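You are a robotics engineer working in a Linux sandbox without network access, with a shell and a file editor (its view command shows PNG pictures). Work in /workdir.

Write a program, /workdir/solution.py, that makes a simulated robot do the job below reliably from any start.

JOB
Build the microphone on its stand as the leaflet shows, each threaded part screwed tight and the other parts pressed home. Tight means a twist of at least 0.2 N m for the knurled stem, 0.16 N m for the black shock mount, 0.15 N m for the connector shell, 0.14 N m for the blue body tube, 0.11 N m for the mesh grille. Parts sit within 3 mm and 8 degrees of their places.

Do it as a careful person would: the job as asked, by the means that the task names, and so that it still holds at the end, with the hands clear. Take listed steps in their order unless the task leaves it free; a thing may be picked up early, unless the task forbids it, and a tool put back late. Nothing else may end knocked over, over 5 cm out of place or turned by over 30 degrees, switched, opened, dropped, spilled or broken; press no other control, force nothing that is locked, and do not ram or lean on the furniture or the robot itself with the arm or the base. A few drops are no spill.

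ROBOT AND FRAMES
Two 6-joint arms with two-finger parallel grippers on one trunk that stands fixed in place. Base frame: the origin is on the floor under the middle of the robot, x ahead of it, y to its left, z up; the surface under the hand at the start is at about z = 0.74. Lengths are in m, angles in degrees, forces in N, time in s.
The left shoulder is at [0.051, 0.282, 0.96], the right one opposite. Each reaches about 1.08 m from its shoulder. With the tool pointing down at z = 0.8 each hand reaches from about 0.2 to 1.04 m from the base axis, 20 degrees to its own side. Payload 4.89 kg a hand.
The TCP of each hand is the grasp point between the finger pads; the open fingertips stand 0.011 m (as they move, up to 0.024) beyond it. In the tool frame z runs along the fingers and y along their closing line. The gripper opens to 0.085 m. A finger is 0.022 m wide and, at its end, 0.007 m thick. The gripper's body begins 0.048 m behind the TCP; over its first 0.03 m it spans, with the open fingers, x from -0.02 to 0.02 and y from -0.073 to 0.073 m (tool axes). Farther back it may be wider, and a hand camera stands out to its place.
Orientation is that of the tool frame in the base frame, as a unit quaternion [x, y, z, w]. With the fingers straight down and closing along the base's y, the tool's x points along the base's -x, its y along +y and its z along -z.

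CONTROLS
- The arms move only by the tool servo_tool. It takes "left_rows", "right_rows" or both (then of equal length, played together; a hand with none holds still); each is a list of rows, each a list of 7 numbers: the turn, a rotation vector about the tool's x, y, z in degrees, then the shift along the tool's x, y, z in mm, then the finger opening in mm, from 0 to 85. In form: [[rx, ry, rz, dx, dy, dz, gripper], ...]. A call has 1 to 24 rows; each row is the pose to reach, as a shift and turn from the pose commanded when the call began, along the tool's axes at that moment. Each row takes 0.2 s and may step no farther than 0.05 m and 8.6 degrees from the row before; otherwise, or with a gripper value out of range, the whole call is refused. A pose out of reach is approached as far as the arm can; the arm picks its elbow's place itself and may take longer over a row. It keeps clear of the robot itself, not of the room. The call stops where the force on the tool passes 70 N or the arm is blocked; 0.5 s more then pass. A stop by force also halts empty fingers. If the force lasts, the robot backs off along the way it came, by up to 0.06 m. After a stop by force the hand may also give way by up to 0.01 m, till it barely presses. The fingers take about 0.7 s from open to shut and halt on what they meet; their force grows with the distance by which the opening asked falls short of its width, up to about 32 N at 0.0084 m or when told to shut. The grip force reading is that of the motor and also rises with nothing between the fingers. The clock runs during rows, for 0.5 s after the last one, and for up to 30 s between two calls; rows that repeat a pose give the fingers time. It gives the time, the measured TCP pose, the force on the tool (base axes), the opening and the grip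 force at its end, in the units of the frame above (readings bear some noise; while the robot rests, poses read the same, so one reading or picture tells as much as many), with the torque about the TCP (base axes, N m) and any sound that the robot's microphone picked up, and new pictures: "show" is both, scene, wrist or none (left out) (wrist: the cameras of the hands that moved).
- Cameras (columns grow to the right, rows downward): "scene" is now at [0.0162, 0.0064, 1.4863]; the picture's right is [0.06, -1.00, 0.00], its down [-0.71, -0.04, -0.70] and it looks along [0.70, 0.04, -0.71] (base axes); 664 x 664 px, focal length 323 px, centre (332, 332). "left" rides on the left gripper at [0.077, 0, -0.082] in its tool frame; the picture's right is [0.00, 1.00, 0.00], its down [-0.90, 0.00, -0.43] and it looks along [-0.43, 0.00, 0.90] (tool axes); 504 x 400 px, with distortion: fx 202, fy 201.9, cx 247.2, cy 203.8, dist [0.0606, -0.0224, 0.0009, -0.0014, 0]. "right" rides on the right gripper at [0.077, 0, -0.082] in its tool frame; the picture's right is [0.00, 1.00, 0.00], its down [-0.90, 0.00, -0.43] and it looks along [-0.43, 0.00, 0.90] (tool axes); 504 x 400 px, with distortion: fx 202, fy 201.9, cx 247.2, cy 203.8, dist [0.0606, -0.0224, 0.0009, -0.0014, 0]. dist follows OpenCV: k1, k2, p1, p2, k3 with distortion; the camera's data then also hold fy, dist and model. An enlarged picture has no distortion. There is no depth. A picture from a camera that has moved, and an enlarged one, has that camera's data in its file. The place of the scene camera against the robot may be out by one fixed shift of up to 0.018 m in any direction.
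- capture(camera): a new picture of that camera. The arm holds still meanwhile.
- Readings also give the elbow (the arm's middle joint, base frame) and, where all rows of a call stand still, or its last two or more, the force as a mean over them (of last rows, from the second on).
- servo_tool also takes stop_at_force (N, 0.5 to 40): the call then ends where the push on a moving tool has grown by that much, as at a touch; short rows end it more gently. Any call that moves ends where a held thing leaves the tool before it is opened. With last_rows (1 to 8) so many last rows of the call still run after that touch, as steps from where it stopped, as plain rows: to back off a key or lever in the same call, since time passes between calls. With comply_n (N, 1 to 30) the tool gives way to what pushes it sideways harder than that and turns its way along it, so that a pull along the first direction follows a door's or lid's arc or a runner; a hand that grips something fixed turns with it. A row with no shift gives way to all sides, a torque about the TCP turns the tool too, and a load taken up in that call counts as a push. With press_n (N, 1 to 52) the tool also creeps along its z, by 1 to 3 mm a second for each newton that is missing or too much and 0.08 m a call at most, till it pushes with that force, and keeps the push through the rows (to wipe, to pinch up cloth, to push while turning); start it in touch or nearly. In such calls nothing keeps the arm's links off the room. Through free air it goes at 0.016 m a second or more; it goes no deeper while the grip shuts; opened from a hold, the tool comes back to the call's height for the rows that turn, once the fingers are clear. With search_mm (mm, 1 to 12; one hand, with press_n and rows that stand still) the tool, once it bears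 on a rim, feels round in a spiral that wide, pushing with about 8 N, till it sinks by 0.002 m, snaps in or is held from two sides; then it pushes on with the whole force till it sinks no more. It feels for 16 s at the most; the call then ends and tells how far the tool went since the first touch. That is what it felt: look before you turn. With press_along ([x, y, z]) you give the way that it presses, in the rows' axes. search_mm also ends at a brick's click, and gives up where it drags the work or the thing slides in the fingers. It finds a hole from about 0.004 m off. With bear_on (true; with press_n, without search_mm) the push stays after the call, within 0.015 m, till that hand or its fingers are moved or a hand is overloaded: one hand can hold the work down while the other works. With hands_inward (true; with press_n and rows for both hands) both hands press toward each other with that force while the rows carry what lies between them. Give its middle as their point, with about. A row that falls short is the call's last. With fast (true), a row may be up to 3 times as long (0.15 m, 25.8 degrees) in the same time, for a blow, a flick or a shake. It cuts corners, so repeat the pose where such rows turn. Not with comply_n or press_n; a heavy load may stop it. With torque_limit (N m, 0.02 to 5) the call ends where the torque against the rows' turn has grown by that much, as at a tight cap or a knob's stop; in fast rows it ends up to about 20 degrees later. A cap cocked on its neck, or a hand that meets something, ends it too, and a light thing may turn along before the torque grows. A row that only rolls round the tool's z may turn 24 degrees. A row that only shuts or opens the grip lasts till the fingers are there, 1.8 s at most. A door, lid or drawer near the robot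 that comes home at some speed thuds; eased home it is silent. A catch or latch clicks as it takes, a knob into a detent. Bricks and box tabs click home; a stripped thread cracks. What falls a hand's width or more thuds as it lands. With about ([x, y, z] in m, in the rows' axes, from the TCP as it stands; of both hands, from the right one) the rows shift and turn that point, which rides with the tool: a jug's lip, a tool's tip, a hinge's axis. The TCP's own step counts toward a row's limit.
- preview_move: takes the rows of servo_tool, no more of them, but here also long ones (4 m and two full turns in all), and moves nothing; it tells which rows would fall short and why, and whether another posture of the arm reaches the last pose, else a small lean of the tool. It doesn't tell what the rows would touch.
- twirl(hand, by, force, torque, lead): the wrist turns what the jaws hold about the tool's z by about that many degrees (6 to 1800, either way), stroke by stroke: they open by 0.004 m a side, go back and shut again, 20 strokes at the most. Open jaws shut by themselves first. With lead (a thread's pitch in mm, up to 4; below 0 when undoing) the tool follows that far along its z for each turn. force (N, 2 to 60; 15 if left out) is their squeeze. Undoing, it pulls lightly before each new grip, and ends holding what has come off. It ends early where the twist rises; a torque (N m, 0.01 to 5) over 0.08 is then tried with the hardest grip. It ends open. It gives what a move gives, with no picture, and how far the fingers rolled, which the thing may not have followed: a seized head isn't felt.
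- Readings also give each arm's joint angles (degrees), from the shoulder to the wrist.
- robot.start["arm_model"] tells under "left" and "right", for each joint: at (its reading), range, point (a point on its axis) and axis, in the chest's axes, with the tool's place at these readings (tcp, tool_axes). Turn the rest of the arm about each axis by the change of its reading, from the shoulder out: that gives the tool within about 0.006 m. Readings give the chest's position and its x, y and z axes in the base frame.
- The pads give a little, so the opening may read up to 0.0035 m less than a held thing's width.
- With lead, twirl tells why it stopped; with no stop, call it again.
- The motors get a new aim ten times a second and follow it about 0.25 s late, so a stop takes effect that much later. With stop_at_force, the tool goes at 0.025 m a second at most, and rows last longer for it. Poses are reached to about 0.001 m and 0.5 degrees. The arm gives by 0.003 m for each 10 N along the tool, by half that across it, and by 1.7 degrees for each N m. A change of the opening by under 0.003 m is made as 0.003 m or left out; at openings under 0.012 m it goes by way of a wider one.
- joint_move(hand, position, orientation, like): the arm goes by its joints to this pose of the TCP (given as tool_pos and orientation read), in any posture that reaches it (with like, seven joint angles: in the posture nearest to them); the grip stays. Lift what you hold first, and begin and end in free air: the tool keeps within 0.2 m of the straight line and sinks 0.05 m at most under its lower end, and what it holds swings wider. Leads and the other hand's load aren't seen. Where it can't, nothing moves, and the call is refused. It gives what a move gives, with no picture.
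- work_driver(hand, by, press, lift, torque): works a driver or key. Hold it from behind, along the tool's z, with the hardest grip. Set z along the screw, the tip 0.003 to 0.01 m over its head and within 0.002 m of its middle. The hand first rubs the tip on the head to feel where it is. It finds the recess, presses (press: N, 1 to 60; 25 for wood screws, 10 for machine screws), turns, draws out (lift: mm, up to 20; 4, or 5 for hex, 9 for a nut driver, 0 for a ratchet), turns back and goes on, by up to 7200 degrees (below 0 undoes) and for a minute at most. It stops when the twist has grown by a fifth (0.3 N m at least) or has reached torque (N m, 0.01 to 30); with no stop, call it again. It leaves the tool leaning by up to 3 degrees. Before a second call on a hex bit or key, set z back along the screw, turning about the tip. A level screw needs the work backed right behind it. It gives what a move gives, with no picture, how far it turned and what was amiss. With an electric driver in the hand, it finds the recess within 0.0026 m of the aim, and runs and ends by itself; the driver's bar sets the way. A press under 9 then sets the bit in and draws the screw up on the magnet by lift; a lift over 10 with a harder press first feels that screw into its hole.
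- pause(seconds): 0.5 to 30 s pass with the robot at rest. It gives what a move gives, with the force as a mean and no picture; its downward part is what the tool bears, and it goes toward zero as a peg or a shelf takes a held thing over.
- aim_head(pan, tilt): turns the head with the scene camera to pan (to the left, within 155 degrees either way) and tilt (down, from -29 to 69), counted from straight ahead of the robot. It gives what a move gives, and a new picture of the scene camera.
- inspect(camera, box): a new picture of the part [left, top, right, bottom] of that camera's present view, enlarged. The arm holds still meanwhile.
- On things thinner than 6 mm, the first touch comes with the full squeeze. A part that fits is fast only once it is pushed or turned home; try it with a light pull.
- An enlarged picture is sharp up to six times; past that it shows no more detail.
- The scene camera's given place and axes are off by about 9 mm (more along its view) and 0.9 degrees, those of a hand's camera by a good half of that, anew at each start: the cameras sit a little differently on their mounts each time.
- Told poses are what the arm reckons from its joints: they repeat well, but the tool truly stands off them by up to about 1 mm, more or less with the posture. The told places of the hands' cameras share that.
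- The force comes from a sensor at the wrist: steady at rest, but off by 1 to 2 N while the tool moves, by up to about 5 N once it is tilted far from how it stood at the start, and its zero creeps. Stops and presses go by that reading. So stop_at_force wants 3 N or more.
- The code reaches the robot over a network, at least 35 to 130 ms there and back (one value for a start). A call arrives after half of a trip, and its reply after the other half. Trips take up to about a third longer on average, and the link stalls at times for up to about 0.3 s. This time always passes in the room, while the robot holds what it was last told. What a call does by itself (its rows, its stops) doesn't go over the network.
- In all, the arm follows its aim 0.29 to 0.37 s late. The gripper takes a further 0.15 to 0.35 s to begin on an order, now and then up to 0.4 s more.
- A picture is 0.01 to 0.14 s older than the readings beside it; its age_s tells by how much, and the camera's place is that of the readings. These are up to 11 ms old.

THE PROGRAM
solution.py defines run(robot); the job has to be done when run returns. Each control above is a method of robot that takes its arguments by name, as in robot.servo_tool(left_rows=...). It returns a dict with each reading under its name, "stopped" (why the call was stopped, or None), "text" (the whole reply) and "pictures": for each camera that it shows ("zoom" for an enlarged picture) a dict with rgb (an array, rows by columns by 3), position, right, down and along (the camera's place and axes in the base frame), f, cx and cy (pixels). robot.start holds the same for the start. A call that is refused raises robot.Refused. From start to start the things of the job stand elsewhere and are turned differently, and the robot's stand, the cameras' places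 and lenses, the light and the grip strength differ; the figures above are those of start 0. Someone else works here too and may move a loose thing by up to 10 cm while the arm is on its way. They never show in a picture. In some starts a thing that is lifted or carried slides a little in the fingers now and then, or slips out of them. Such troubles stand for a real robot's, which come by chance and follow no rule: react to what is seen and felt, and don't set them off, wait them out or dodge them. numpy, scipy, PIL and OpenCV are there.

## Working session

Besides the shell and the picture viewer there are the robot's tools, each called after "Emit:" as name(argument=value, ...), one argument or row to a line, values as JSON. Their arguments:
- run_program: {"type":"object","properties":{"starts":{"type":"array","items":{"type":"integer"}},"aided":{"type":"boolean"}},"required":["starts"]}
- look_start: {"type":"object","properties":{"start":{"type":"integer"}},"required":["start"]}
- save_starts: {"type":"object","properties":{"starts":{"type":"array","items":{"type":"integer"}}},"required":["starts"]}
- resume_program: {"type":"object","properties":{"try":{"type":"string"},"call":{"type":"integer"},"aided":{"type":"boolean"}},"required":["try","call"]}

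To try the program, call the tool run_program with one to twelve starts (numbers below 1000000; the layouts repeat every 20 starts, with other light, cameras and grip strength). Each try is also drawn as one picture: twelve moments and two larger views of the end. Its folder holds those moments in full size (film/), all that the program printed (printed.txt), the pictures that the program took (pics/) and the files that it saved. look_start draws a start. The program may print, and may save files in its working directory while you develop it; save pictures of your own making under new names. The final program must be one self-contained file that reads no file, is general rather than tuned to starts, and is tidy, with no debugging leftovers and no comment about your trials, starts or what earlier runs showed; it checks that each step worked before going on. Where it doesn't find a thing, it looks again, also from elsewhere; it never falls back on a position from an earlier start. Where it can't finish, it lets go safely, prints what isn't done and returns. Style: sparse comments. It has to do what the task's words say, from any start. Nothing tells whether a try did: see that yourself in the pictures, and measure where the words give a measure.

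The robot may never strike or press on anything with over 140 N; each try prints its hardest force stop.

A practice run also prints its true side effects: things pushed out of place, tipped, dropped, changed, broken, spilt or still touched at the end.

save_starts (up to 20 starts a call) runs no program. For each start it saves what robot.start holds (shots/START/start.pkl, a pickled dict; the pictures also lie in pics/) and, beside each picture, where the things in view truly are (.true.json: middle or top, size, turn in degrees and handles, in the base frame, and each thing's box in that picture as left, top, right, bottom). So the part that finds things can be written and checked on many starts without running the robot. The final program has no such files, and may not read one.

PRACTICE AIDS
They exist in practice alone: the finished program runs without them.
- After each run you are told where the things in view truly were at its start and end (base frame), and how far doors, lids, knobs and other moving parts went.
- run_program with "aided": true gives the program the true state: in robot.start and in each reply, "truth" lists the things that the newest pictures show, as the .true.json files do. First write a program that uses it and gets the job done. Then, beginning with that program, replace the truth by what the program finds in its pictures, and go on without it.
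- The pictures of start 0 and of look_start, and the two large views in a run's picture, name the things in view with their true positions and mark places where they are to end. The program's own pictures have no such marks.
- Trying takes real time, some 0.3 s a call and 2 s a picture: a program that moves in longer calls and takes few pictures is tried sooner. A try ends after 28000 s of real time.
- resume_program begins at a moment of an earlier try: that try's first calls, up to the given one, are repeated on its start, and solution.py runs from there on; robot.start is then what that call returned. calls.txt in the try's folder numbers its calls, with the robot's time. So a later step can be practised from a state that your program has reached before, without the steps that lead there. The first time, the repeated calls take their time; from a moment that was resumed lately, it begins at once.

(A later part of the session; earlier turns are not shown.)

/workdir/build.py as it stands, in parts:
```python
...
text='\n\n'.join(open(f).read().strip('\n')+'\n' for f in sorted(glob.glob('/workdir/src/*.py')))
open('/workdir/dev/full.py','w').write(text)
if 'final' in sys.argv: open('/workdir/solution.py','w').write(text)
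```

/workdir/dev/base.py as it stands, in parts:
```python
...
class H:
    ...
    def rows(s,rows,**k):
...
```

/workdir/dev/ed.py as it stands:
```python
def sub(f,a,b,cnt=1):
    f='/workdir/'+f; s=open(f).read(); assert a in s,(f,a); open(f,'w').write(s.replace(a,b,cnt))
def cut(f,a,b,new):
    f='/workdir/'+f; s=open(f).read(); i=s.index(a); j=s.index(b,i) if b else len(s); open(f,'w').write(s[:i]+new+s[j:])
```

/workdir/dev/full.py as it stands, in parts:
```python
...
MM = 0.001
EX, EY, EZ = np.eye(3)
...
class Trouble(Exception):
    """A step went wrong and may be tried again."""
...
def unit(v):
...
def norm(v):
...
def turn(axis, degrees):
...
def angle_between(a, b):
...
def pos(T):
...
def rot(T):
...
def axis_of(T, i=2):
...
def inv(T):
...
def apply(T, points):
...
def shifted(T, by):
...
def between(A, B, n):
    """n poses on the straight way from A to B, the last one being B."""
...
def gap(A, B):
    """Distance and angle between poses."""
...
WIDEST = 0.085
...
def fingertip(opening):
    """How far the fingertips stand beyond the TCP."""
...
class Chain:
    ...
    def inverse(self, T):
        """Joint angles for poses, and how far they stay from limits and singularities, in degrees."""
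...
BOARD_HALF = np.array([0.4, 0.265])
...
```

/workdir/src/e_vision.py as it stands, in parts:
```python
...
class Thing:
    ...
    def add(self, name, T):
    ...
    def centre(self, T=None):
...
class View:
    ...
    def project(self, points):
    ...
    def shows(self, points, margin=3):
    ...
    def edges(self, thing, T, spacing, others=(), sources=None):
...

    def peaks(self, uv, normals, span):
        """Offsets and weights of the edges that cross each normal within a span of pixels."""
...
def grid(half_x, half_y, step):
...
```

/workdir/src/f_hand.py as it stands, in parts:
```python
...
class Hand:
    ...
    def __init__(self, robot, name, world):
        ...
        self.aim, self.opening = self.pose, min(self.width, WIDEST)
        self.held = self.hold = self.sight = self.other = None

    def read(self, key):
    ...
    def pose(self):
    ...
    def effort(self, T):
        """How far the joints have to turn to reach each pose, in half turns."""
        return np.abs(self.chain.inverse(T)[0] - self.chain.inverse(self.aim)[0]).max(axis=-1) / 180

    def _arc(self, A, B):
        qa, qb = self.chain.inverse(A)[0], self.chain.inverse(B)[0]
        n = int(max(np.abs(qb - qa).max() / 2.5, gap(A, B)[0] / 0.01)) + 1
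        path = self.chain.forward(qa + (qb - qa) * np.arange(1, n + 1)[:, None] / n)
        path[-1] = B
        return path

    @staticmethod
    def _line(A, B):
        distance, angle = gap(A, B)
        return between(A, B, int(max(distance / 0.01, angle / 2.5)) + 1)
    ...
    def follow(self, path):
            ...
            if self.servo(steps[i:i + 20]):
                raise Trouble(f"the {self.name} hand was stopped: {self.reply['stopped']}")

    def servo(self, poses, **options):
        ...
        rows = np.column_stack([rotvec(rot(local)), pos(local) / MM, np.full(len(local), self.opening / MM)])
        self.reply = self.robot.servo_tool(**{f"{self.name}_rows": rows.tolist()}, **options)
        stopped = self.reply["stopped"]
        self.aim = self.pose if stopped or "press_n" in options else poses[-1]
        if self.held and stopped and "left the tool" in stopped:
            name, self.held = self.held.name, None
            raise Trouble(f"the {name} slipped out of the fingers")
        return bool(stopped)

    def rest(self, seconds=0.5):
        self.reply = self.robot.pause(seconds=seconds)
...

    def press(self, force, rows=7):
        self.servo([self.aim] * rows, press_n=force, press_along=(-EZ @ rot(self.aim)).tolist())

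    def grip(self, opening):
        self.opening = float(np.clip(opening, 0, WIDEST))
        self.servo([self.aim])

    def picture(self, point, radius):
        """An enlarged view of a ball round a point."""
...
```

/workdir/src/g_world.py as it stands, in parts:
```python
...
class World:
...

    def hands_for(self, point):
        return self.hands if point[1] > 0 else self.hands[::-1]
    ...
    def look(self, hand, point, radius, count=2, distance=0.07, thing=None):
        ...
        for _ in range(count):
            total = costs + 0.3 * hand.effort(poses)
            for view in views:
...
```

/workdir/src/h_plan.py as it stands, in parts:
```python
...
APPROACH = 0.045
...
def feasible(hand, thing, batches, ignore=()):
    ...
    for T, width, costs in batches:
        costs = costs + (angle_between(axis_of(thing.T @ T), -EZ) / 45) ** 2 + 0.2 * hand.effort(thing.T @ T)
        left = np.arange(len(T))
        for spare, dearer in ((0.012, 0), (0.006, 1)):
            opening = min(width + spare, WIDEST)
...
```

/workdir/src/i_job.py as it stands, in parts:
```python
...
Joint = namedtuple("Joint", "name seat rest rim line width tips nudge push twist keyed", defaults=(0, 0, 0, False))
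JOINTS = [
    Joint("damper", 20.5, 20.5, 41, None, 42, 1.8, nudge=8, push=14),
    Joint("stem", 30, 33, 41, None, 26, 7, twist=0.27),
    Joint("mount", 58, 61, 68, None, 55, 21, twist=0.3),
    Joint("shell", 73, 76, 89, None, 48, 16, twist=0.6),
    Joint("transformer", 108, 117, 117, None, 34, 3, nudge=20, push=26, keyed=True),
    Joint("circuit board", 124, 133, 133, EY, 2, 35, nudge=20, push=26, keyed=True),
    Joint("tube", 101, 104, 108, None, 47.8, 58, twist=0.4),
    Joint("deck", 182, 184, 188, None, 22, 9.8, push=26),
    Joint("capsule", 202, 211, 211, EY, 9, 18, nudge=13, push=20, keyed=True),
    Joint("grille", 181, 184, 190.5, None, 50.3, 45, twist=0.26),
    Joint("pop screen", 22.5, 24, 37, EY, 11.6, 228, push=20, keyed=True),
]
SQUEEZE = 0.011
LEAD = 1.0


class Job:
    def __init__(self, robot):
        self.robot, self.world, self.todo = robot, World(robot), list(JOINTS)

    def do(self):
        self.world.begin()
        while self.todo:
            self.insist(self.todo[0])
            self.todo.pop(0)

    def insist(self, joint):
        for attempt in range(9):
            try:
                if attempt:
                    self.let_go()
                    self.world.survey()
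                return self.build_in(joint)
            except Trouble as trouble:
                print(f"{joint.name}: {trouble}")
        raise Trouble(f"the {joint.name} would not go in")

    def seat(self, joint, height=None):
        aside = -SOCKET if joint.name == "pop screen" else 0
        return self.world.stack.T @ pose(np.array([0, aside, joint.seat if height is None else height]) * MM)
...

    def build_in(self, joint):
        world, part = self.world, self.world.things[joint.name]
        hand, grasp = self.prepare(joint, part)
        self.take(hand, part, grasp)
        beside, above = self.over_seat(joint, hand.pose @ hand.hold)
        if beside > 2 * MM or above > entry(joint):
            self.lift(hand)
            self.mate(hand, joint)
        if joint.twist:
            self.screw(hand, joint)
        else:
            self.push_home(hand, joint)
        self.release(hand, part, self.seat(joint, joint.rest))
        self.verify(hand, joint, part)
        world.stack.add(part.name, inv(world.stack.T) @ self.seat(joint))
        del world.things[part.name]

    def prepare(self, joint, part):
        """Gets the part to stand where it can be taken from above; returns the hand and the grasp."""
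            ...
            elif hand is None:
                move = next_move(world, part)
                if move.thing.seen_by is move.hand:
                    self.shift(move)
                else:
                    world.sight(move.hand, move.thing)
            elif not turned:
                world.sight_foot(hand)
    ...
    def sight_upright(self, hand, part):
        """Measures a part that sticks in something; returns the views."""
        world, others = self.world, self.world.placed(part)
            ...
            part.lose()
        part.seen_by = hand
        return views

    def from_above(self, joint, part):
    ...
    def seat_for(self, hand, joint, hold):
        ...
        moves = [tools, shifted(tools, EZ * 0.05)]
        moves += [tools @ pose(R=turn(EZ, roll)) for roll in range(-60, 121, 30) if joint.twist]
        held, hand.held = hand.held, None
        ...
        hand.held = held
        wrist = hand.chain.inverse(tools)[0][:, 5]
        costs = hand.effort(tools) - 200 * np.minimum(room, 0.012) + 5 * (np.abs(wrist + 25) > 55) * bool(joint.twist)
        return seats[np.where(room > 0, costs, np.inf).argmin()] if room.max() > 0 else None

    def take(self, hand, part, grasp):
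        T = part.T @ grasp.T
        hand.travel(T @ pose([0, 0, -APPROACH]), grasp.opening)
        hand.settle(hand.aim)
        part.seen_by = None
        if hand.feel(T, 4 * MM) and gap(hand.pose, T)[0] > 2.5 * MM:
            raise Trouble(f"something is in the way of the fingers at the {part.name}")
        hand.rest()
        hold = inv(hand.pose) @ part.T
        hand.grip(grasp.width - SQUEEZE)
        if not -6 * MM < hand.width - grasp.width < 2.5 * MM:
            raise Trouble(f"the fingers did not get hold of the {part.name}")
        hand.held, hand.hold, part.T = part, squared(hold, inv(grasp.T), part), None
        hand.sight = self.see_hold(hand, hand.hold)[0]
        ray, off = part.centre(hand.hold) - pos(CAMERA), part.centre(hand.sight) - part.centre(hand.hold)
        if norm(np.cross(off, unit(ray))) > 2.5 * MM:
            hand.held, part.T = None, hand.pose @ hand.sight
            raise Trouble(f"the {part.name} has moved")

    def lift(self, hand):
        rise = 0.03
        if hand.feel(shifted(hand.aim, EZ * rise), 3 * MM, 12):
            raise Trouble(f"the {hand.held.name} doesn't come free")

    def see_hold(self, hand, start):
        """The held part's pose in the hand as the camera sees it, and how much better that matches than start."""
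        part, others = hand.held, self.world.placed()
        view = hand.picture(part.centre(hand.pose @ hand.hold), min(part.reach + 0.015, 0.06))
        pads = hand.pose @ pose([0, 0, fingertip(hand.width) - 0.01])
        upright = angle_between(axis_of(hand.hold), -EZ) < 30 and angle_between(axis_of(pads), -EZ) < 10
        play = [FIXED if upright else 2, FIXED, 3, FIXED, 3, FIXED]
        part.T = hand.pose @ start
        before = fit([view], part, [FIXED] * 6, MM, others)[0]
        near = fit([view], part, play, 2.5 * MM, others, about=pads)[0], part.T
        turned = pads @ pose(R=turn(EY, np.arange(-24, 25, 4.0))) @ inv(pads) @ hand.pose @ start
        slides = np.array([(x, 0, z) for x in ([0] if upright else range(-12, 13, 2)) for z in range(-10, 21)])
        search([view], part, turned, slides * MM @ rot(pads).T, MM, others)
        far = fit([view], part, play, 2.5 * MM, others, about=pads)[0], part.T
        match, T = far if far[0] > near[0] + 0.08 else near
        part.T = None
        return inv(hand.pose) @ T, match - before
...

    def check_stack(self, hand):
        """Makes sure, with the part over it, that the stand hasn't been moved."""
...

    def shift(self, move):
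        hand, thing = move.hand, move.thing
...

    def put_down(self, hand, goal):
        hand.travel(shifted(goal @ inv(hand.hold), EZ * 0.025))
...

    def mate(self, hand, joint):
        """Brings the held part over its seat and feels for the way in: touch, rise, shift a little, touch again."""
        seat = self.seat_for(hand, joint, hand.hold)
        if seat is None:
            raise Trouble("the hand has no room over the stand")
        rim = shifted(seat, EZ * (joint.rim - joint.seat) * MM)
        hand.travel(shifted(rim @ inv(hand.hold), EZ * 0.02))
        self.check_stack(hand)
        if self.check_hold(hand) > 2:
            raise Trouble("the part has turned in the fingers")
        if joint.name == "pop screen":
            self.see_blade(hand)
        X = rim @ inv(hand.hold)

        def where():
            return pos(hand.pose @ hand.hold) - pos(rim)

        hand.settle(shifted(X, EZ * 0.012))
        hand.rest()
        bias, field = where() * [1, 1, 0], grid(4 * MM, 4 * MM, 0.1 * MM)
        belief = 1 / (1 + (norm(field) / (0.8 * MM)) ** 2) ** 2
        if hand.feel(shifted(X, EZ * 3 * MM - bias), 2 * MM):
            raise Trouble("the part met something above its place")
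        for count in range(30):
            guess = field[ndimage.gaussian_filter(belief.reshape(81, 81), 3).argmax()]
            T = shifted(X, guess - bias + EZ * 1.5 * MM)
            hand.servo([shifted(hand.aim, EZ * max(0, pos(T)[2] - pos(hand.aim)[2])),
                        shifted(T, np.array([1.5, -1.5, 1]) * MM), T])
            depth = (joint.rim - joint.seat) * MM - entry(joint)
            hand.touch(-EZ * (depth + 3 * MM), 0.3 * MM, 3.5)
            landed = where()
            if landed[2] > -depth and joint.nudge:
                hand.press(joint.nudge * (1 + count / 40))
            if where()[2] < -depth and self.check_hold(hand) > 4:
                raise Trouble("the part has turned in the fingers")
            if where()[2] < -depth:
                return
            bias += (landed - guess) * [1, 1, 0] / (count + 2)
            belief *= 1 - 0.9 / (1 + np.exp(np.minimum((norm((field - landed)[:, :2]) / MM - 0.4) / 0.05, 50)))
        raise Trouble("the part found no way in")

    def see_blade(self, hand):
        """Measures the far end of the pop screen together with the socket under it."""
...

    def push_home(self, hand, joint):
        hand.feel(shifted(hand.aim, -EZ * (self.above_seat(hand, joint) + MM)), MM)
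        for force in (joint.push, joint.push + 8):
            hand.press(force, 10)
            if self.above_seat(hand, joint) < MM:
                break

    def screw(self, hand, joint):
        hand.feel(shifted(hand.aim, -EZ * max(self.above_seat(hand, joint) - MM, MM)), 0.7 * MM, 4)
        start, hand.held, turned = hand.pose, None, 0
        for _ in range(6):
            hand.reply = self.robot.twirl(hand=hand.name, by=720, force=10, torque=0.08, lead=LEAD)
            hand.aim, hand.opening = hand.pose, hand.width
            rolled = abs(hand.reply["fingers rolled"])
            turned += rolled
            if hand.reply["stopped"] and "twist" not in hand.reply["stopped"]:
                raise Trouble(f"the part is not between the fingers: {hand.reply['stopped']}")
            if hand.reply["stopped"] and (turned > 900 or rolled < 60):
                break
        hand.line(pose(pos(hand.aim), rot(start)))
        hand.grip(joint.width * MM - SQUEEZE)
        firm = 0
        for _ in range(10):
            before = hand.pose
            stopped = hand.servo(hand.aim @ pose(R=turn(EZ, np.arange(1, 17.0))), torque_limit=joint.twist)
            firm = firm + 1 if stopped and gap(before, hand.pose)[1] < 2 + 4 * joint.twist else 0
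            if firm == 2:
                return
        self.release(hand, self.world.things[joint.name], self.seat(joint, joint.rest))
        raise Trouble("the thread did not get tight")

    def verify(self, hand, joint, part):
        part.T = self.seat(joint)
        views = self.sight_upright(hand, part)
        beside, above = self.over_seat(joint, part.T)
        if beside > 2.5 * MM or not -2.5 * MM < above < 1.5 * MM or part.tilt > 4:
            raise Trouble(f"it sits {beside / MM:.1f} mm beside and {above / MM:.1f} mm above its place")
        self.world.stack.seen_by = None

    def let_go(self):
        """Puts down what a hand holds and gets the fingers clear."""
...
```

```bash
cd /workdir; grep -h "heard" runs/041_start{0,5}/log.txt | cut -c1-150; tail -5 runs/041_start18/log.txt | cut -c1-200; tail -5 runs/041_start18/calls.txt | cut -c1-700; cat runs/041_start18/printed.txt | tail -8; grep -h -i "force" runs/041_start0/calls.txt | grep -v stop_at_force | cut -c1-300 | head; ls runs/041_start0 | head -20
```

```text
 525  1378  . servo {'press_n': 20.0} ['heard: snap']  z134.0 F [-3.2, -0.9, 17.9] tz -0.01 j6 5.9 w33.6
 659  1601  . servo {'press_n': 20.0} ['heard: snap']  z184.0 F [-3.7, 0.8, 20.1] tz 0.02 j6 20.7 w1.6
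  84   190  . servo  ['heard: thud, thud']  z24.0 F [0.7, -0.1, 0.2] tz 0.02 j6 -43.0 w38.1
 357   913  . servo {'press_n': 20.0} ['heard: snap']  z134.2 F [-4.0, 2.4, 17.7] tz 0.02 j6 -107.6 w34.0
 641  1562  . servo {'press_n': 20.0} ['heard: snap']  z187.8 F [-1.5, 0.9, 20.3] tz 0.0 j6 -62.6 w1.6
 644  1566  . servo  ['heard: pop']  z208.9 F [0.8, 0.5, -0.7] tz -0.01 j6 -62.7 w1.6
 783  1896  . servo {'press_n': 20.0} ['heard: snap']  z184.2 F [-0.3, 2.1, 20.4] tz 0.02 j6 117.4 w1.6
 306   607 surveyed; missing []
 311   614 sight right stem m[0.56 0.57] [1.   0.95] err [  67.99 -382.55  -36.  ] tilt 90/0
 316   623 sight right grille m[0.77 0.77] [1.48 1.52] err [ 2.84 -3.36  0.25] tilt 90/90
 316   623 shift grille right cost 4.7 lean 10->10 tilt 90 w50 to [ 0.69 -0.26]
 322   645 end cpu 130
318 636.2 s servo_tool
319 637.2 s pause
320 638.5 s servo_tool
321 641.5 s servo_tool
322 645.2 s servo_tool
stem: the stem is not where it was
stem: the thread did not get tight
stem: the stem is not where it was
stem: the stem is not where it was
stem: the stem is not where it was
stem: the stem is not where it was
Stopped: row 1 steps farther than a row can; nothing moved. Not built in: stem, mount, shell, transformer, circuit board, tube, deck, capsule, grille, pop screen.
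left: ['stem', 'mount', 'shell', 'transformer', 'circuit board', 'tube', 'deck', 'capsule', 'grille', 'pop screen'] 322 calls
calls.txt
film
film.png
job_circuitboard_588.pkl
job_damper_78.pkl
job_mount_354.pkl
job_shell_424.pkl
job_stem_127.pkl
job_transformer_482.pkl
log.txt
o0033_cal.jpg
o0057_cal.jpg
o0085_stack.jpg
o0092_sightdamper.jpg
o0100_hold.jpg
o0104_hover.jpg
o0106_hold.jpg
o0115_hold.jpg
o0127_updamper.jpg
o0211_sightstem.jpg
```

```bash
cd /workdir; sed -n 1,200p runs/041_start18/log.txt | cut -c1-170 | sed -n 14,75p; cat runs/041_start18/calls.txt | sed -n 300,325p | tr '\n' ';'
```

```text
  97   192   hop [-0.33 -0.02 -5.3 ]  [ 0.6 -0.1  0.7]
  99   194   hold m[0.68] gain 0.11 d [-0.17 -0.    0.45] r -1.3 err [0.66 0.43 0.1 ] tilt 0/0
 101   200  . servo {'press_n': 14}   z44.8 F [-3.0, -2.9, 14.5] tz 0.03 j6 12.8 w41.3
 111   216 upright damper m[0.74 0.78] err [0.74 0.85 0.2 ] tilt 0/0 over seat [0.5 0.1]
 111   216 ===== stem cpu 34
 117   224 !! in sight the stem is not where it was
 125   230    transformer err [4.25 1.23 0.25] tilt 0/0 yaw 0.2
 125   230 surveyed; missing []
 132   248 sight left stem m[0.56 0.48] [0.98 0.99] err [ 0.57 -0.39  0.  ] tilt 90/90
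 132   248 shift stem left cost 3.0 lean 40->50 tilt 0 w26 to [0.58 0.28]
 140   261   hold m[0.41] gain -0.00 d [-1.37 -0.    1.82] r 4.3 err [-0.22  0.36  0.1 ] tilt 90/90
 140   261 took stem w25.7 f 36.0 hold off plan [0.25 0.01 0.16]
 145   271   hold m[0.7] gain 0.17 d [ 0.25  0.   -1.13] r -3.7 err [-0.03  0.94 -0.57] tilt 0/0
 145   271 SLID 3.6519296413677 err [-0.03  1.97 -0.19] tilt 4/0
 159   295 stack left m[0.73 0.77] err [0.09 0.27] yaw -0.9
 166   307 sight left stem m[0.58 0.62] [1.07 1.08] err [0.69 0.46 0.  ] tilt 0/0
 174   318   hold m[0.58] gain 0.04 d [-0.03 -0.   -0.25] r 0.9 err [ 0.56  0.67 -0.  ] tilt 0/0
 174   318 took stem w26.1 f 37.9 hold off plan [0.19 0.   0.26]
 178   324   hover m[0.65] [-0.04  0.3   0.  ]
 180   326   hold m[0.61] gain 0.08 d [ 0.05  0.   -0.09] r -1.4 err [0.05 0.34 0.1 ] tilt 0/0
 187   337   hop [-0.15  0.24 -4.4 ]  [-0.7  0.6 -1.3]
 189   338   hold m[0.62] gain 0.12 d [ 0.05  0.   -0.8 ] r -1.6 err [-0.06  0.36 -0.4 ] tilt 0/0
 189   338 SLID 1.5634807180196322 err [-0.04  0.4   0.4 ] tilt 1/0
 192   392  . twirl  ['fingers rolled: 720.0']  z62.7 F [-0.9, 0.6, -0.3] tz 0.0 j6 -78.2 w39.3
 193   428  . twirl  ['fingers rolled: 358.0'] the twist at the w z62.9 F [-1.3, 0.8, -0.3] tz 0.01 j6 -26.5 w39.3
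 196   437  . servo {'torque_limit': 0.27}   z62.9 F [-1.2, 0.4, 0.4] tz 0.16 j6 -93.7 w25.7
 197   441  . servo {'torque_limit': 0.27}   z62.8 F [-1.0, 0.4, 0.0] tz 0.19 j6 -109.4 w25.7
 198   448  . servo {'torque_limit': 0.27}   z62.6 F [-1.1, -0.5, -0.3] tz 0.28 j6 -125.5 w25.7
 199   452  . servo {'torque_limit': 0.27}   z62.5 F [-3.8, 1.2, 0.4] tz 0.09 j6 -141.8 w25.7
 200   457  . servo {'torque_limit': 0.27}   z62.5 F [-0.9, 0.2, -1.0] tz 0.21 j6 -157.4 w25.7
 201   462  . servo {'torque_limit': 0.27}   z62.4 F [-1.7, 0.7, -0.7] tz 0.24 j6 -173.6 w26.1
 202   464  . servo {'torque_limit': 0.27}   z62.4 F [0.5, 6.6, -0.7] tz 0.18 j6 -175.2 w26.1
 203   465  . servo {'torque_limit': 0.27}   z62.2 F [3.6, 14.9, -0.7] tz 0.15 j6 -175.3 w26.1
 204   466  . servo {'torque_limit': 0.27}   z62.6 F [8.5, 19.6, -0.1] tz 0.02 j6 -175.7 w26.4
 205   468  . servo {'torque_limit': 0.27}   z62.8 F [10.2, 19.1, -0.5] tz -0.04 j6 -175.8 w26.4
 216   474    transformer err [4.25 1.23 0.25] tilt 0/0 yaw 0.2
 216   474 surveyed; missing []
 222   482 stack right m[0.4  0.41] err [ 1.89 -0.45] yaw 0.1
 228   486 !! in sight_upright the stem is not where it was
 239   495   find stem 1 0.97 err [  32.65 -397.18  -42.  ] tilt 0/0
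 239   495    transformer err [4.25 1.23 0.25] tilt 0/0 yaw 0.2
 239   495    stem err [  32.65 -397.18  -42.  ] tilt 0/0
 239   495 surveyed; missing []
 245   504 !! in sight the stem is not where it was
 256   518   find stem 1 0.91 err [  26.61 -375.41  -36.  ] tilt 90/0
 256   518    transformer err [4.25 1.23 0.25] tilt 0/0 yaw 0.2
 256   518    stem err [  26.61 -375.41  -36.  ] tilt 90/0
 256   518 surveyed; missing []
 262   527 !! in sight the stem is not where it was
 279   557   find stem 1 0.96 err [  61.   -388.21  -36.  ] tilt 90/0
 279   557    transformer err [4.25 1.23 0.25] tilt 0/0 yaw 0.2
 279   557    stem err [  61.   -388.21  -36.  ] tilt 90/0
 279   557 surveyed; missing []
 285   566 !! in sight the stem is not where it was
 306   607   find stem 1 1.01 err [  82.27 -381.49  -36.  ] tilt 90/0
 306   607    transformer err [4.25 1.23 0.25] tilt 0/0 yaw 0.2
 306   607    stem err [  82.27 -381.49  -36.  ] tilt 90/0
 306   607 surveyed; missing []
 311   614 sight right stem m[0.56 0.57] [1.   0.95] err [  67.99 -382.55  -36.  ] tilt 90/0
 316   623 sight right grille m[0.77 0.77] [1.48 1.52] err [ 2.84 -3.36  0.25] tilt 90/90
 316   623 shift grille right cost 4.7 lean 10->10 tilt 90 w50 to [ 0.69 -0.26]
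 322   645 end cpu 130
300 588.5 s inspect;301 596.4 s servo_tool;302 597.5 s pause;303 597.5 s inspect;304 606.4 s servo_tool;305 607.4 s pause;306 607.5 s inspect;307 611.4 s servo_tool;308 612.4 s pause;309 612.4 s inspect;310 613.5 s pause;311 613.6 s inspect;312 620.7 s servo_tool;313 621.7 s pause;314 621.8 s inspect;315 622.9 s pause;316 622.9 s inspect;317 633.6 s servo_tool;318 636.2 s servo_tool;319 637.2 s pause;320 638.5 s servo_tool;321 641.5 s servo_tool;322 645.2 s servo_tool;
```

```bash
cd /workdir; grep -h "upright\|hop" runs/041_start{0,5}/log.txt | cut -c1-150
```

```text
 113   258   hop [ 0.33 -0.01 -5.  ]  [-0.2 -0.3  0.5]
 127   283 upright damper m[0.75 0.75] err [0.23 0.1  0.53] tilt 0/0 over seat [0.75 0.43]
 266   640   hop [ 0.01  0.17 -4.2 ]  [-0.4 -0.1 -0.5]
 329   870 upright stem m[0.58 0.62] err [0.42 0.16 0.43] tilt 1/0 over seat [0.48 0.43]
 354   919 upright stem m[0.54 0.61] err [0.04 0.18 0.61] tilt 0/0 over seat [0.41 0.61]
 390   978   hop [-0.48 -0.66  1.78] S [0.3 0.3 1.3]
 392   981   hop [ 0.11 -0.05  1.08] S [ 1.1 -0.6  0.4]
 394   985   hop [-1.18 -0.04  1.78] S [ 0.  -0.4  0.4]
 396   988   hop [0.01 0.05 1.18] S [ 1.1 -0.1  1.4]
 398   992   hop [-0.98  0.66  1.68] S [0.1 0.2 0.5]
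 400   995   hop [-0.58  0.46  1.68] S [-0.1 -0.1  0.4]
 402  1001   hop [ 0.84 -0.24 -4.12]  [ 1.3 -1.6 -0.2]
 424  1126 upright mount m[0.43 0.49] err [-0.12  0.61  0.51] tilt 1/0 over seat [0.7  1.31]
 460  1187   hop [ 0.29 -0.   -4.5 ]  [ 0.  -0.3 -0.3]
 482  1310 upright shell m[0.68 0.73] err [0.06 0.36 0.17] tilt 0/0 over seat [0.16 0.77]
 524  1376   hop [-0.15 -0.09 -0.1 ] S [ 0.2 -0.8 -0.3]
 539  1400 upright transformer m[0.54 0.61] err [0.04 0.31 0.88] tilt 0/0 yaw 1.5 over seat [0.04 1.63]
 568  1444 upright transformer m[0.52 0.62] err [-0.03  0.45  0.79] tilt 0/0 yaw 2.1 over seat [0.22 1.54]
 588  1476 upright transformer m[0.6  0.54] err [0.07 0.31 0.7 ] tilt 0/0 yaw 1.6 over seat [0.05 1.45]
 658  1599   hop [-0.39 -0.19 -0.2 ] S [-0.8  0.2  0.3]
 673  1623 upright circuit board m[0.54 0.47] err [0.78 0.28 0.88] tilt 2/0 yaw 0.1 over seat [0.35 2.39]
 703  1675 upright circuit board m[0.46 0.57] err [ 0.65 -0.01  0.62] tilt 1/0 yaw 0.2 over seat [0.39 2.12]
 725  1712 upright circuit board m[0.55 0.47] err [0.84 0.05 0.63] tilt 2/1 yaw 0.5 over seat [0.3  2.13]
 755  1760 upright circuit board m[0.5  0.56] err [ 0.44  0.07 -0.34] tilt 0/1 yaw 0.2 over seat [0.35 1.16]
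 776  1797 upright circuit board m[0.56 0.47] err [1.04 0.14 0.74] tilt 2/0 yaw 0.3 over seat [0.23 2.26]
 807  1851 upright circuit board m[0.62 0.51] err [ 0.31 -0.09 -0.01] tilt 0/0 yaw -0.3 over seat [0.37 1.49]
 829  1888 upright circuit board m[0.57 0.46] err [0.99 0.25 1.44] tilt 2/0 yaw 0.2 over seat [0.16 2.96]
 860  1942 upright circuit board m[0.62 0.51] err [ 0.19 -0.04 -0.16] tilt 0/0 yaw -0.3 over seat [0.4  1.34]
 880  1975 upright circuit board m[0.56 0.47] err [ 0.65 -0.19  0.1 ] tilt 1/0 yaw 0.3 over seat [0.5  1.61]
 911  2032 upright circuit board m[0.54 0.5 ] err [0.29 0.11 0.31] tilt 0/0 yaw -0.3 over seat [0.41 1.81]
 933  2068 upright circuit board m[0.58 0.47] err [ 0.85 -0.02  0.59] tilt 2/1 yaw 0.5 over seat [0.51 2.1 ]
 964  2126 upright circuit board m[0.55 0.52] err [ 0.62 -0.05 -0.19] tilt 0/1 yaw -0.2 over seat [0.47 1.31]
 985  2161 upright circuit board m[0.54 0.46] err [1.23 0.16 1.51] tilt 2/0 yaw 0.2 over seat [0.44 3.02]
1016  2216 upright circuit board m[0.48 0.54] err [ 1.52 -0.65 -2.49] tilt 0/0 yaw 0.6 over seat [ 1.62 -0.99]
1036  2247 upright circuit board m[0.54 0.46] err [ 0.8  -0.18  0.77] tilt 2/0 yaw -0.4 over seat [0.45 2.28]
1066  2296 upright circuit board m[0.49 0.52] err [ 0.46 -0.21  0.04] tilt 0/0 yaw -0.5 over seat [0.47 1.54]
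1089  2338 upright circuit board m[0.55 0.47] err [0.89 0.03 1.15] tilt 2/1 yaw 0.7 over seat [0.46 2.66]
  99   212   hop [-0.03  0.17 -4.5 ]  [-0.1 -0.6 -0.3]
 113   239 upright damper m[0.75 0.71] err [ 0.09 -0.63  0.92] tilt 0/0 over seat [0.13 0.82]
 175   348   hop [ 0.59 -0.03 -4.5 ]  [ 0.6 -0.4 -1.1]
 196   468 upright stem m[0.68 0.66] err [-0.86 -0.58  0.79] tilt 0/0 over seat [0.2  0.79]
 231   526   hop [ 0.19  0.23 -5.2 ]  [ 0.6 -1.4 -1. ]
 253   642 upright mount m[0.51 0.47] err [ 0.35 -0.74 -0.36] tilt 1/0 over seat [0.27 0.44]
 289   704   hop [ 0.29  0.34 -4.8 ]  [ 0.7 -0.9 -1. ]
 314   842 upright shell m[0.67 0.66] err [-0.89 -0.5   0.69] tilt 0/0 over seat [0.22 1.29]
 356   911   hop [-0.83 -0.18 -0.2 ] S [-0.3 -1.2  0. ]
 371   936 upright transformer m[0.6  0.65] err [-0.94 -0.44  0.95] tilt 0/0 yaw -2.3 over seat [0.28 1.7 ]
 518  1328 upright transformer m[0.64 0.65] err [-0.57 -0.52  0.82] tilt 0/0 yaw 0.1 over seat [0.33 1.57]
 539  1362 upright transformer m[0.67 0.66] err [-0.65 -0.45  0.67] tilt 0/0 yaw 0.3 over seat [0.26 1.42]
 640  1560   hop [0.52 0.47 1.6 ] S [-0.4  0.5  1.3]
 782  1894   hop [-0.12  0.   -2.1 ] S [1.2 0.  0.7]
 797  1919 upright circuit board m[0.67 0.45] err [-0.57 -0.82  0.41] tilt 1/0 yaw -0.2 over seat [0.08 1.91]
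 827  1971 upright circuit board m[0.47 0.61] err [-0.66 -0.68  0.41] tilt 0/0 yaw -0.5 over seat [0.09 1.91]
 849  2009 upright circuit board m[0.65 0.44] err [-0.58 -1.14  0.53] tilt 2/0 yaw 0.7 over seat [0.04 2.03]
 879  2059 upright circuit board m[0.35 0.53] err [-0.72 -0.53 -0.09] tilt 1/0 yaw 0.3 over seat [0.32 1.41]
 899  2094 upright circuit board m[0.62 0.46] err [-0.4  -0.98  0.46] tilt 1/0 yaw 0.5 over seat [0.16 1.97]
 929  2146 upright circuit board m[0.47 0.61] err [-0.4  -0.98  0.4 ] tilt 1/0 yaw 0.5 over seat [0.19 1.9 ]
 951  2184 upright circuit board m[0.62 0.44] err [-0.26 -1.11  0.48] tilt 2/0 yaw -0.4 over seat [0.28 1.99]
 981  2233 upright circuit board m[0.36 0.52] err [-0.53 -0.53  0.25] tilt 1/0 yaw -0.6 over seat [0.3  1.75]
1002  2271 upright circuit board m[0.66 0.45] err [-0.17 -0.89  0.33] tilt 1/0 yaw 0.6 over seat [0.28 1.83]
1032  2323 upright circuit board m[0.47 0.66] err [-0.13 -1.41  0.22] tilt 2/0 yaw 0.5 over seat [0.38 1.73]
1054  2361 upright circuit board m[0.63 0.44] err [-0.26 -1.35  0.59] tilt 2/0 yaw 0.5 over seat [0.19 2.1 ]
1084  2410 upright circuit board m[0.33 0.53] err [-0.53 -0.61  0.3 ] tilt 1/0 yaw 0.3 over seat [0.39 1.8 ]
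1106  2449 upright circuit board m[0.66 0.45] err [-0.28 -1.26  0.61] tilt 2/0 yaw 0.1 over seat [0.35 2.12]
1136  2498 upright circuit board m[0.37 0.53] err [-0.51 -0.75  0.11] tilt 0/0 yaw -0.1 over seat [0.2  1.61]
1157  2536 upright circuit board m[0.65 0.46] err [-0.22 -1.11  0.35] tilt 1/0 yaw 0.1 over seat [0.31 1.85]
```

```bash
cd /workdir; cat > /tmp/e5.py <<'EOF'
import sys; sys.path.insert(0,'/workdir/dev')
from ed import *
f='src/e_vision.py'
sub(f,'''    def peaks(self''','''    def imprint(self, thing, T):
        """Points along the thing's edges in its own frame, their normals in the picture, and the slopes there."""
        points, normals, _ = self.edges(thing, T, MM, self.blockers)
        across = normals @ rot(self.T)[:, :2].T
        points, normals = np.vstack([points + across * side * 0.7 * MM for side in (-1, 0, 1)]), np.tile(normals, (3, 1))
        shown = self.shows(points, 8)
        return apply(inv(T), points[shown]), normals[shown], self.slopes_at(points[None, shown], normals[shown])[0]

    def slopes_at(self, points, normals):
        uv = self.project(points).astype(np.float32)
        return sum(cv2.remap(self.slopes[2 + i], uv, None, cv2.INTER_LINEAR) * normals[:, i, None] for i in (0, 1))

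    def likeness(self, imprint, poses):
        """For each pose of a thing, how much the picture is like an imprint taken earlier: 1 at the most."""
        points, normals, old = imprint
        new = self.slopes_at(apply(poses, points), normals)
        alike = 2 * np.sum(old * new, -1) / (np.sum(old * old + new * new, -1) + self.noise ** 2)
        return np.maximum(alike, -0.5 * alike).mean(axis=-1)

    def peaks(self''')
f='src/f_hand.py'
sub(f,'''        self.held = self.hold = self.sight = self.other = None
''','''        self.held = self.hold = self.imprint = self.down = self.other = None
        self.shunned = np.zeros((0, 4, 4))
''')
sub(f,'''        return np.abs(self.chain.inverse(T)[0] - self.chain.inverse(self.aim)[0]).max(axis=-1) / 180
''','''        return np.abs(self.chain.inverse(T)[0] - self.chain.inverse(self.aim)[0]).max(axis=-1) / 180

    def distrust(self, T):
        """How often something has gone wrong near each pose."""
        distance, angle = gap(T[:, None], self.shunned)
        return np.sum(np.exp(-(distance / 0.04) ** 2 - (angle / 25) ** 2), axis=-1)

    def fail(self, why):
        self.shunned = np.concatenate([self.shunned, self.aim[None]])
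        self.aim = self.pose
        raise Trouble(why)
''')
sub(f,'''                raise Trouble(f"the {self.name} hand was stopped: {self.reply['stopped']}")
''','''                self.fail(f"the {self.name} hand was stopped: {self.reply['stopped']}")
            distance, angle = gap(self.pose, self.aim)
            if distance > 0.01 or angle > 5:
                self.fail(f"the {self.name} hand fell short")
''')
sub(f,'''        self.reply = self.robot.servo_tool(**{f"{self.name}_rows": rows.tolist()}, **options)
''','''        try:
            self.reply = self.robot.servo_tool(**{f"{self.name}_rows": rows.tolist()}, **options)
        except self.robot.Refused as refusal:
            self.fail(f"a move of the {self.name} hand was refused: {refusal}")
''')
sub(f,'''            name, self.held = self.held.name, None
            raise Trouble(f"the {name} slipped out of the fingers")
''','''            name, self.held.hint, self.held = self.held.name, pos(self.aim), None
            self.fail(f"the {name} slipped out of the fingers")
''')
sub(f,'''    def rest(self''','''    def twirl(self, degrees, lead):
        """Turns what is between the fingers until it resists; returns the angle turned and whether it resisted."""
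        self.reply = self.robot.twirl(hand=self.name, by=degrees, force=10, torque=0.08, lead=lead)
        self.aim, self.opening, stopped = self.pose, min(self.width, WIDEST), self.reply["stopped"]
        if stopped and "twist" not in stopped:
            self.fail(f"the {self.name} hand could not turn the part: {stopped}")
        return abs(self.reply["fingers rolled"]), bool(stopped)

    def rest(self''')
sub(f,'''    def press(self, force, rows=7):
        self.servo([self.aim] * rows, press_n=force, press_along=(-EZ @ rot(self.aim)).tolist())
''','''    def press(self, force, rows=7):
        """Pushes straight down, and tells whether something was heard to snap in."""
        self.servo([self.aim] * rows, press_n=force, press_along=(-EZ @ rot(self.aim)).tolist())
        return self.heard("snap")

    def heard(self, sound):
        return sound in str(self.reply.get("heard"))
''')
f='src/h_plan.py'
sub(f,"+ 0.2 * hand.effort(thing.T @ T)\n","+ 0.2 * hand.effort(thing.T @ T)\n        costs += 2 * hand.distrust(thing.T @ T)\n")
f='src/g_world.py'
sub(f,"total = costs + 0.3 * hand.effort(poses)","total = costs + 0.3 * hand.effort(poses) + 3 * hand.distrust(poses)")
sub(f,'''    def hands_for(self''','''    def runway(self, thing):
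        """How far a part could roll before it leaves the board."""
        if not thing.round or abs(thing.tilt - 90) > 20 or self.on_stack(thing):
            return np.inf
        middle = apply(inv(self.bench.T), thing.centre()[None])[0, :2]
        way = unit(np.cross(axis_of(thing.T), EZ) @ rot(self.bench.T))[:2]
        return np.min((BOARD_HALF - np.abs(middle)) / np.maximum(np.abs(way), 0.5))

    def hands_for(self''')
f='src/i_job.py'
cut(f,'JOINTS = [','    def seat(self','''JOINTS = [
    Joint("damper", 21, 21, 41, None, 42, 1.8, nudge=8, push=14),
    Joint("stem", 30.5, 33.5, 41, None, 26, 7, twist=0.27),
    Joint("mount", 58.7, 61.7, 68, None, 55, 21, twist=0.34),
    Joint("shell", 74, 77, 89, None, 48, 16, twist=0.5),
    Joint("transformer", 109.3, 117, 117, None, 34, 3, nudge=20, push=26, keyed=True),
    Joint("circuit board", 125.7, 133, 133, EY, 2, 35, nudge=20, push=26, keyed=True),
    Joint("tube", 102, 105, 108.5, None, 47.8, 58, twist=0.32),
    Joint("deck", 183, 184.5, 188.5, None, 22, 9.8, push=26),
    Joint("capsule", 203, 211, 211, EY, 9, 18, nudge=13, push=20, keyed=True),
    Joint("grille", 182, 185, 190.5, None, 50.3, 45, twist=0.25),
    Joint("pop screen", 23, 24.5, 37, EY, 11.6, 228, push=20, keyed=True),
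]
SQUEEZE = 0.011
LEAD = 1.0
STROKE = 120


class Job:
    def __init__(self, robot):
        self.world, self.todo = World(robot), list(JOINTS)

    def do(self):
        self.world.begin()
        while self.todo:
            self.insist(self.todo[0])
            self.todo.pop(0)

    def insist(self, joint):
        for attempt in range(9):
            try:
                if attempt:
                    self.let_go()
                    self.world.survey()
                self.secure()
                return self.build_in(joint)
            except Trouble as trouble:
                print(f"{joint.name}: {trouble}")
        raise Trouble(f"the {joint.name} would not go in")

    def secure(self):
        """Moves the parts that lie so near the board's edge that they could roll off."""
        world = self.world
        for thing in sorted(world.known(), key=world.runway):
            for _ in range(4):
                if not thing.moves and world.runway(thing) < 0.03 and (move := best_move(world, thing, 3)):
                    self.carry_out(move)

''')
cut(f,'    def build_in(self','    def prepare(self','''    def build_in(self, joint):
        world, part = self.world, self.world.things[joint.name]
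        hand, grasp = self.prepare(joint, part)
        self.take(hand, part, grasp)
        beside, above = self.over_seat(joint, hand.pose @ hand.hold)
        snapped = False
        if beside > 3 * MM or above > entry(joint):
            self.lift(hand)
            snapped = self.mate(hand, joint)
        sure = self.screw(hand, joint) if joint.twist else self.push_home(hand, joint) or snapped
        self.release(hand, part, self.seat(joint, joint.rest))
        self.verify(hand, joint, part, (4 if sure else 2) * MM)
        world.stack.add(part.name, inv(world.stack.T) @ self.seat(joint))
        del world.things[part.name]

''')
sub(f,'''                move = next_move(world, part)
                if move.thing.seen_by is move.hand:
                    self.shift(move)
                else:
                    world.sight(move.hand, move.thing)
''','''                self.carry_out(next_move(world, part))
''')
sub(f,"moves += [tools @ pose(R=turn(EZ, roll)) for roll in range(-60, 121, 30) if joint.twist]","moves += [tools @ pose(R=turn(EZ, roll)) for roll in range(20, STROKE + 21, 30) if joint.twist]")
sub(f,'''        wrist = hand.chain.inverse(tools)[0][:, 5]
        costs = hand.effort(tools) - 200 * np.minimum(room, 0.012) + 5 * (np.abs(wrist + 25) > 55) * bool(joint.twist)
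''','''        costs = hand.effort(tools) + hand.distrust(tools) - 200 * np.minimum(room, 0.012)
''')
cut(f,'    def take(self','    def check_stack(self','''    def take(self, hand, part, grasp):
        T = part.T @ grasp.T
        hand.travel(T @ pose([0, 0, -APPROACH]), grasp.opening)
        hand.settle(hand.aim)
        part.seen_by = None
        if hand.feel(T, 4 * MM) and gap(hand.pose, T)[0] > 2.5 * MM:
            hand.fail(f"something is in the way of the fingers at the {part.name}")
        hand.rest()
        hold = squared(inv(hand.pose) @ part.T, inv(grasp.T), part)
        hand.grip(grasp.width - SQUEEZE)
        if not -6 * MM < hand.width - grasp.width < 2.5 * MM:
            hand.fail(f"the fingers did not get hold of the {part.name}")
        view, T = self.hold_view(hand, part, hold), hand.pose @ hold
        shifts = np.outer(np.arange(-14, 15) * MM, unit(np.cross(axis_of(hand.pose, 1), EZ)))
        scores = rate(view, part, T[None], shifts, MM, view.blockers + self.world.placed(part), 16)[0]
        if scores.max() > scores[norm(shifts) < 3.5 * MM].max() + 0.15:
            raise Trouble(f"the {part.name} has moved")
        hand.held, hand.hold, part.T = part, hold, None
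        hand.imprint, hand.down = view.imprint(part, T), -EZ @ rot(hand.pose)

    def lift(self, hand):
        if hand.feel(shifted(hand.aim, EZ * 0.03), 3 * MM, 12):
            hand.fail(f"the {hand.held.name} doesn't come free")

    @staticmethod
    def hold_view(hand, part, hold):
        return hand.picture(part.centre(hand.pose @ hold), min(part.reach + 0.015, 0.06))

    def check_hold(self, hand):
        """Takes note if the part has slid or turned in the fingers, and tells by what angle it turned."""
        if len(hand.imprint[0]) < 30:
            return 0
        view, down = self.hold_view(hand, hand.held, hand.hold), -EZ @ rot(hand.pose)
        ways = unit(np.linspace(hand.down, down, 1 + 2 * (angle_between(hand.down, down) > 15)) * [1, 0, 1])
        slides = (np.arange(-10, 41)[:, None, None] * 0.4 * MM * ways).reshape(-1, 3)
        angles, pads = np.arange(-24.0, 25), pose([0, 0, fingertip(hand.width) - 0.01])
        turned = pads @ pose(R=turn(EY, angles)) @ inv(pads) @ hand.hold
        scores = np.array([view.likeness(hand.imprint, hand.pose @ shifted(T, slides)) for T in turned])
        scores -= 0.03 * np.tanh(np.abs(angles) / 2)[:, None] + 0.002 * np.abs(angles)[:, None]
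        scores -= 0.03 * np.tanh(norm(slides) / MM) + 0.003 * norm(slides) / MM
        i, j = np.unravel_index(scores.argmax(), scores.shape)
        hand.hold, hand.down = shifted(turned[i], slides[j]), down
        return abs(angles[i])

''')
cut(f,'    def shift(self','    def put_down(self','''    def carry_out(self, move):
        """Moves a thing as planned, or first has a close look at it, after which the plan may change."""
        hand, thing = move.hand, move.thing
        if thing.seen_by is not hand:
            return self.world.sight(hand, thing)
        thing.moves += abs(thing.tilt - angle_between(axis_of(move.goal), EZ)) < 45
        self.take(hand, thing, move.grasp)
        self.lift(hand)
        self.put_down(hand, move.goal)

''')
cut(f,'    def mate(self','    def see_blade(self','''    def mate(self, hand, joint):
        """Brings the held part over its seat and feels for the way in: touch, rise, shift a little, touch again.

        Tells whether the part has snapped home already."""
        seat = self.seat_for(hand, joint, hand.hold)
        if seat is None:
            raise Trouble("the hand has no room over the stand")
        rim, depth = shifted(seat, EZ * (joint.rim - joint.seat) * MM), (joint.rim - joint.seat) * MM - entry(joint)

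        def over(offset):
            return shifted(rim @ inv(hand.hold), offset)

        def where():
            return pos(hand.pose @ hand.hold) - pos(rim)

        def check():
            if self.check_hold(hand) > 3:
                raise Trouble("the part has turned in the fingers")

        hand.travel(over(EZ * 0.025))
        self.check_stack(hand)
        check()
        if joint.name == "pop screen":
            self.see_blade(hand)
        hand.settle(over(EZ * 0.012))
        hand.rest()
        bias, field = where() * [1, 1, 0], grid(4 * MM, 4 * MM, 0.1 * MM)
        belief = 1 / (1 + (norm(field) / (0.8 * MM)) ** 2) ** 2
        hand.feel(over(EZ * 3 * MM - bias), 2 * MM)
        for count in range(30):
            if where()[2] > (4.5 if count == 0 else 1.2) * MM:
                check()
            if where()[2] > 4.5 * MM:
                raise Trouble("the part met something above its place")
            guess = field[ndimage.gaussian_filter(belief.reshape(81, 81), 3).argmax()]
            T = over(guess - bias + EZ * (1.5 * MM + max(where()[2], 0) * (count > 0)))
            hand.servo([shifted(hand.aim, EZ * max(0, pos(T)[2] - pos(hand.aim)[2])),
                        shifted(T, np.array([1.5, -1.5, 1]) * MM), T])
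            hand.touch(-EZ * (where()[2] + depth + 1.5 * MM), 0.3 * MM, 3.5)
            landed = where()
            if landed[2] > -depth and joint.nudge and hand.press(joint.nudge * (1 + count / 40)):
                return True
            if where()[2] < -depth:
                check()
            if where()[2] < -depth:
                return False
            bias += (landed - guess) * [1, 1, 0] / (count + 2)
            belief *= 1 - 0.9 / (1 + np.exp(np.minimum((norm((field - landed)[:, :2]) / MM - 0.4) / 0.05, 50)))
        hand.fail("the part found no way in")

''')
cut(f,'    def push_home(self','    def let_go(self','''    def push_home(self, hand, joint):
        """Tells whether the part was heard to snap in."""
        hand.feel(shifted(hand.aim, -EZ * max(self.above_seat(hand, joint) + MM, MM)), MM)
        snapped = hand.heard("snap")
        for force in (joint.push, joint.push + 8):
            snapped |= hand.press(force, 10)
            if snapped or self.above_seat(hand, joint) < 0.5 * MM:
                break
        return snapped

    def screw(self, hand, joint):
        """Runs the thread down and tightens it; tells whether it took as many turns as it should."""
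        hand.feel(shifted(hand.aim, -EZ * max(self.above_seat(hand, joint) - MM, MM)), 0.7 * MM, 4)
        slid = pos(hand.hold)[2] - joint.tips * MM - fingertip(joint.width * MM)
        part, start, hand.held, turned, firm = hand.held, rot(hand.pose), None, 0, 0
        part.T = self.seat(joint, joint.rest)
        for stroke in range(20):
            rolled, resisted = hand.twirl(STROKE, LEAD)
            self.roll_back(hand, start, max(slid, 0) * (stroke == 0))
            turned += rolled
            firm = firm + 1 + self.tighten(hand, joint) if resisted else 0
            if firm >= 4:
                return turned > 800
        raise Trouble("the thread did not get tight")

    @staticmethod
    def roll_back(hand, R, sink=0.0):
        T = pose(pos(hand.aim) - EZ * sink, R)
        hand.servo(between(hand.aim, T, int(gap(hand.aim, T)[1] / 8) + 1))

    def tighten(self, hand, joint):
        """One slow stroke with the hardest grip; tells whether the twist asked for was reached."""
        start, opening = rot(hand.aim), hand.opening
        hand.grip(joint.width * MM - SQUEEZE)
        reached = hand.servo(hand.aim @ pose(R=turn(EZ, np.arange(1, 25.0))), torque_limit=joint.twist)
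        hand.grip(opening)
        self.roll_back(hand, start)
        return reached

    def verify(self, hand, joint, part, tolerance):
        part.T = self.seat(joint)
        self.sight_upright(hand, part)
        beside, above = self.over_seat(joint, part.T)
        if beside > 3 * MM or not -4 * MM < above < tolerance or part.tilt > 5:
            raise Trouble(f"it sits {beside / MM:.1f} mm beside and {above / MM:.1f} mm above its place")
        self.world.stack.seen_by = None

''')
sub(f,'''        """Measures a part that sticks in something; returns the views."""''','''        """Measures a part that sticks in something."""''')
sub(f,'''        part.seen_by = hand
        return views
''','''        part.seen_by = hand
''')
EOF
python /tmp/e5.py; python build.py; grep -rn "heard" runs/0[123]*/printed.txt | head -3; python - <<'EOF'
import pickle
s=pickle.load(open('/workdir/shots/0/start.pkl','rb')); print([k for k in s])
EOF
grep -n "heard\|sound" dev/exp.py | head
```

```text
runs/014_start18/printed.txt:45:press16 t=690.4 p=[0.5837, -0.0016, 0.8844] F=[-2.5, 2.0, 7.3] T=[0.02, -0.03, 0.02] w=0.034 f=32.0 j6=-62.8 ['heard: snap']
runs/021_start18/printed.txt:15:press16 t=805.0 p=[0.5622, -0.0059, 0.9139] F=[2.0, -0.6, 16.4] T=[0.04, -0.3, 0.01] w=0.03 f=37.0 j6=31.7 ['heard: snap']
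runs/025_start18/printed.txt:24:press20 t=1036.6 p=[0.5835, -0.0017, 0.9689] F=[-3.9, -2.6, 19.5] T=[0.07, 0.22, 0.06] w=0.0215 f=33.7 j6=27.4 ['heard: snap']
['stopped', 'text', 't', 'left_tool_pos', 'left_orientation', 'left_force', 'left_wrist_torque', 'left_width', 'left_finger_force', 'left_joint angles', 'left_elbow', 'right_tool_pos', 'right_orientation', 'right_force', 'right_wrist_torque', 'right_width', 'right_finger_force', 'right_joint angles', 'right_elbow', 'chest position', 'chest axes', 'head pan, tilt', 'pictures', 'arm_model']
120:        print(f"lim {lim} stopped={bool(st)} dj={h.read('joint angles')[6]-j0:.1f} tz={tz} yaw={t.get(k,{}).get('yaw')} z={t.get(k,{}).get('foot_top_z')} foot={t['foot']['yaw']} f={h.read('finger_force')}",[l for l in h.reply['text'].split('\n') if 'sound' in l or 'heard' in l])
```

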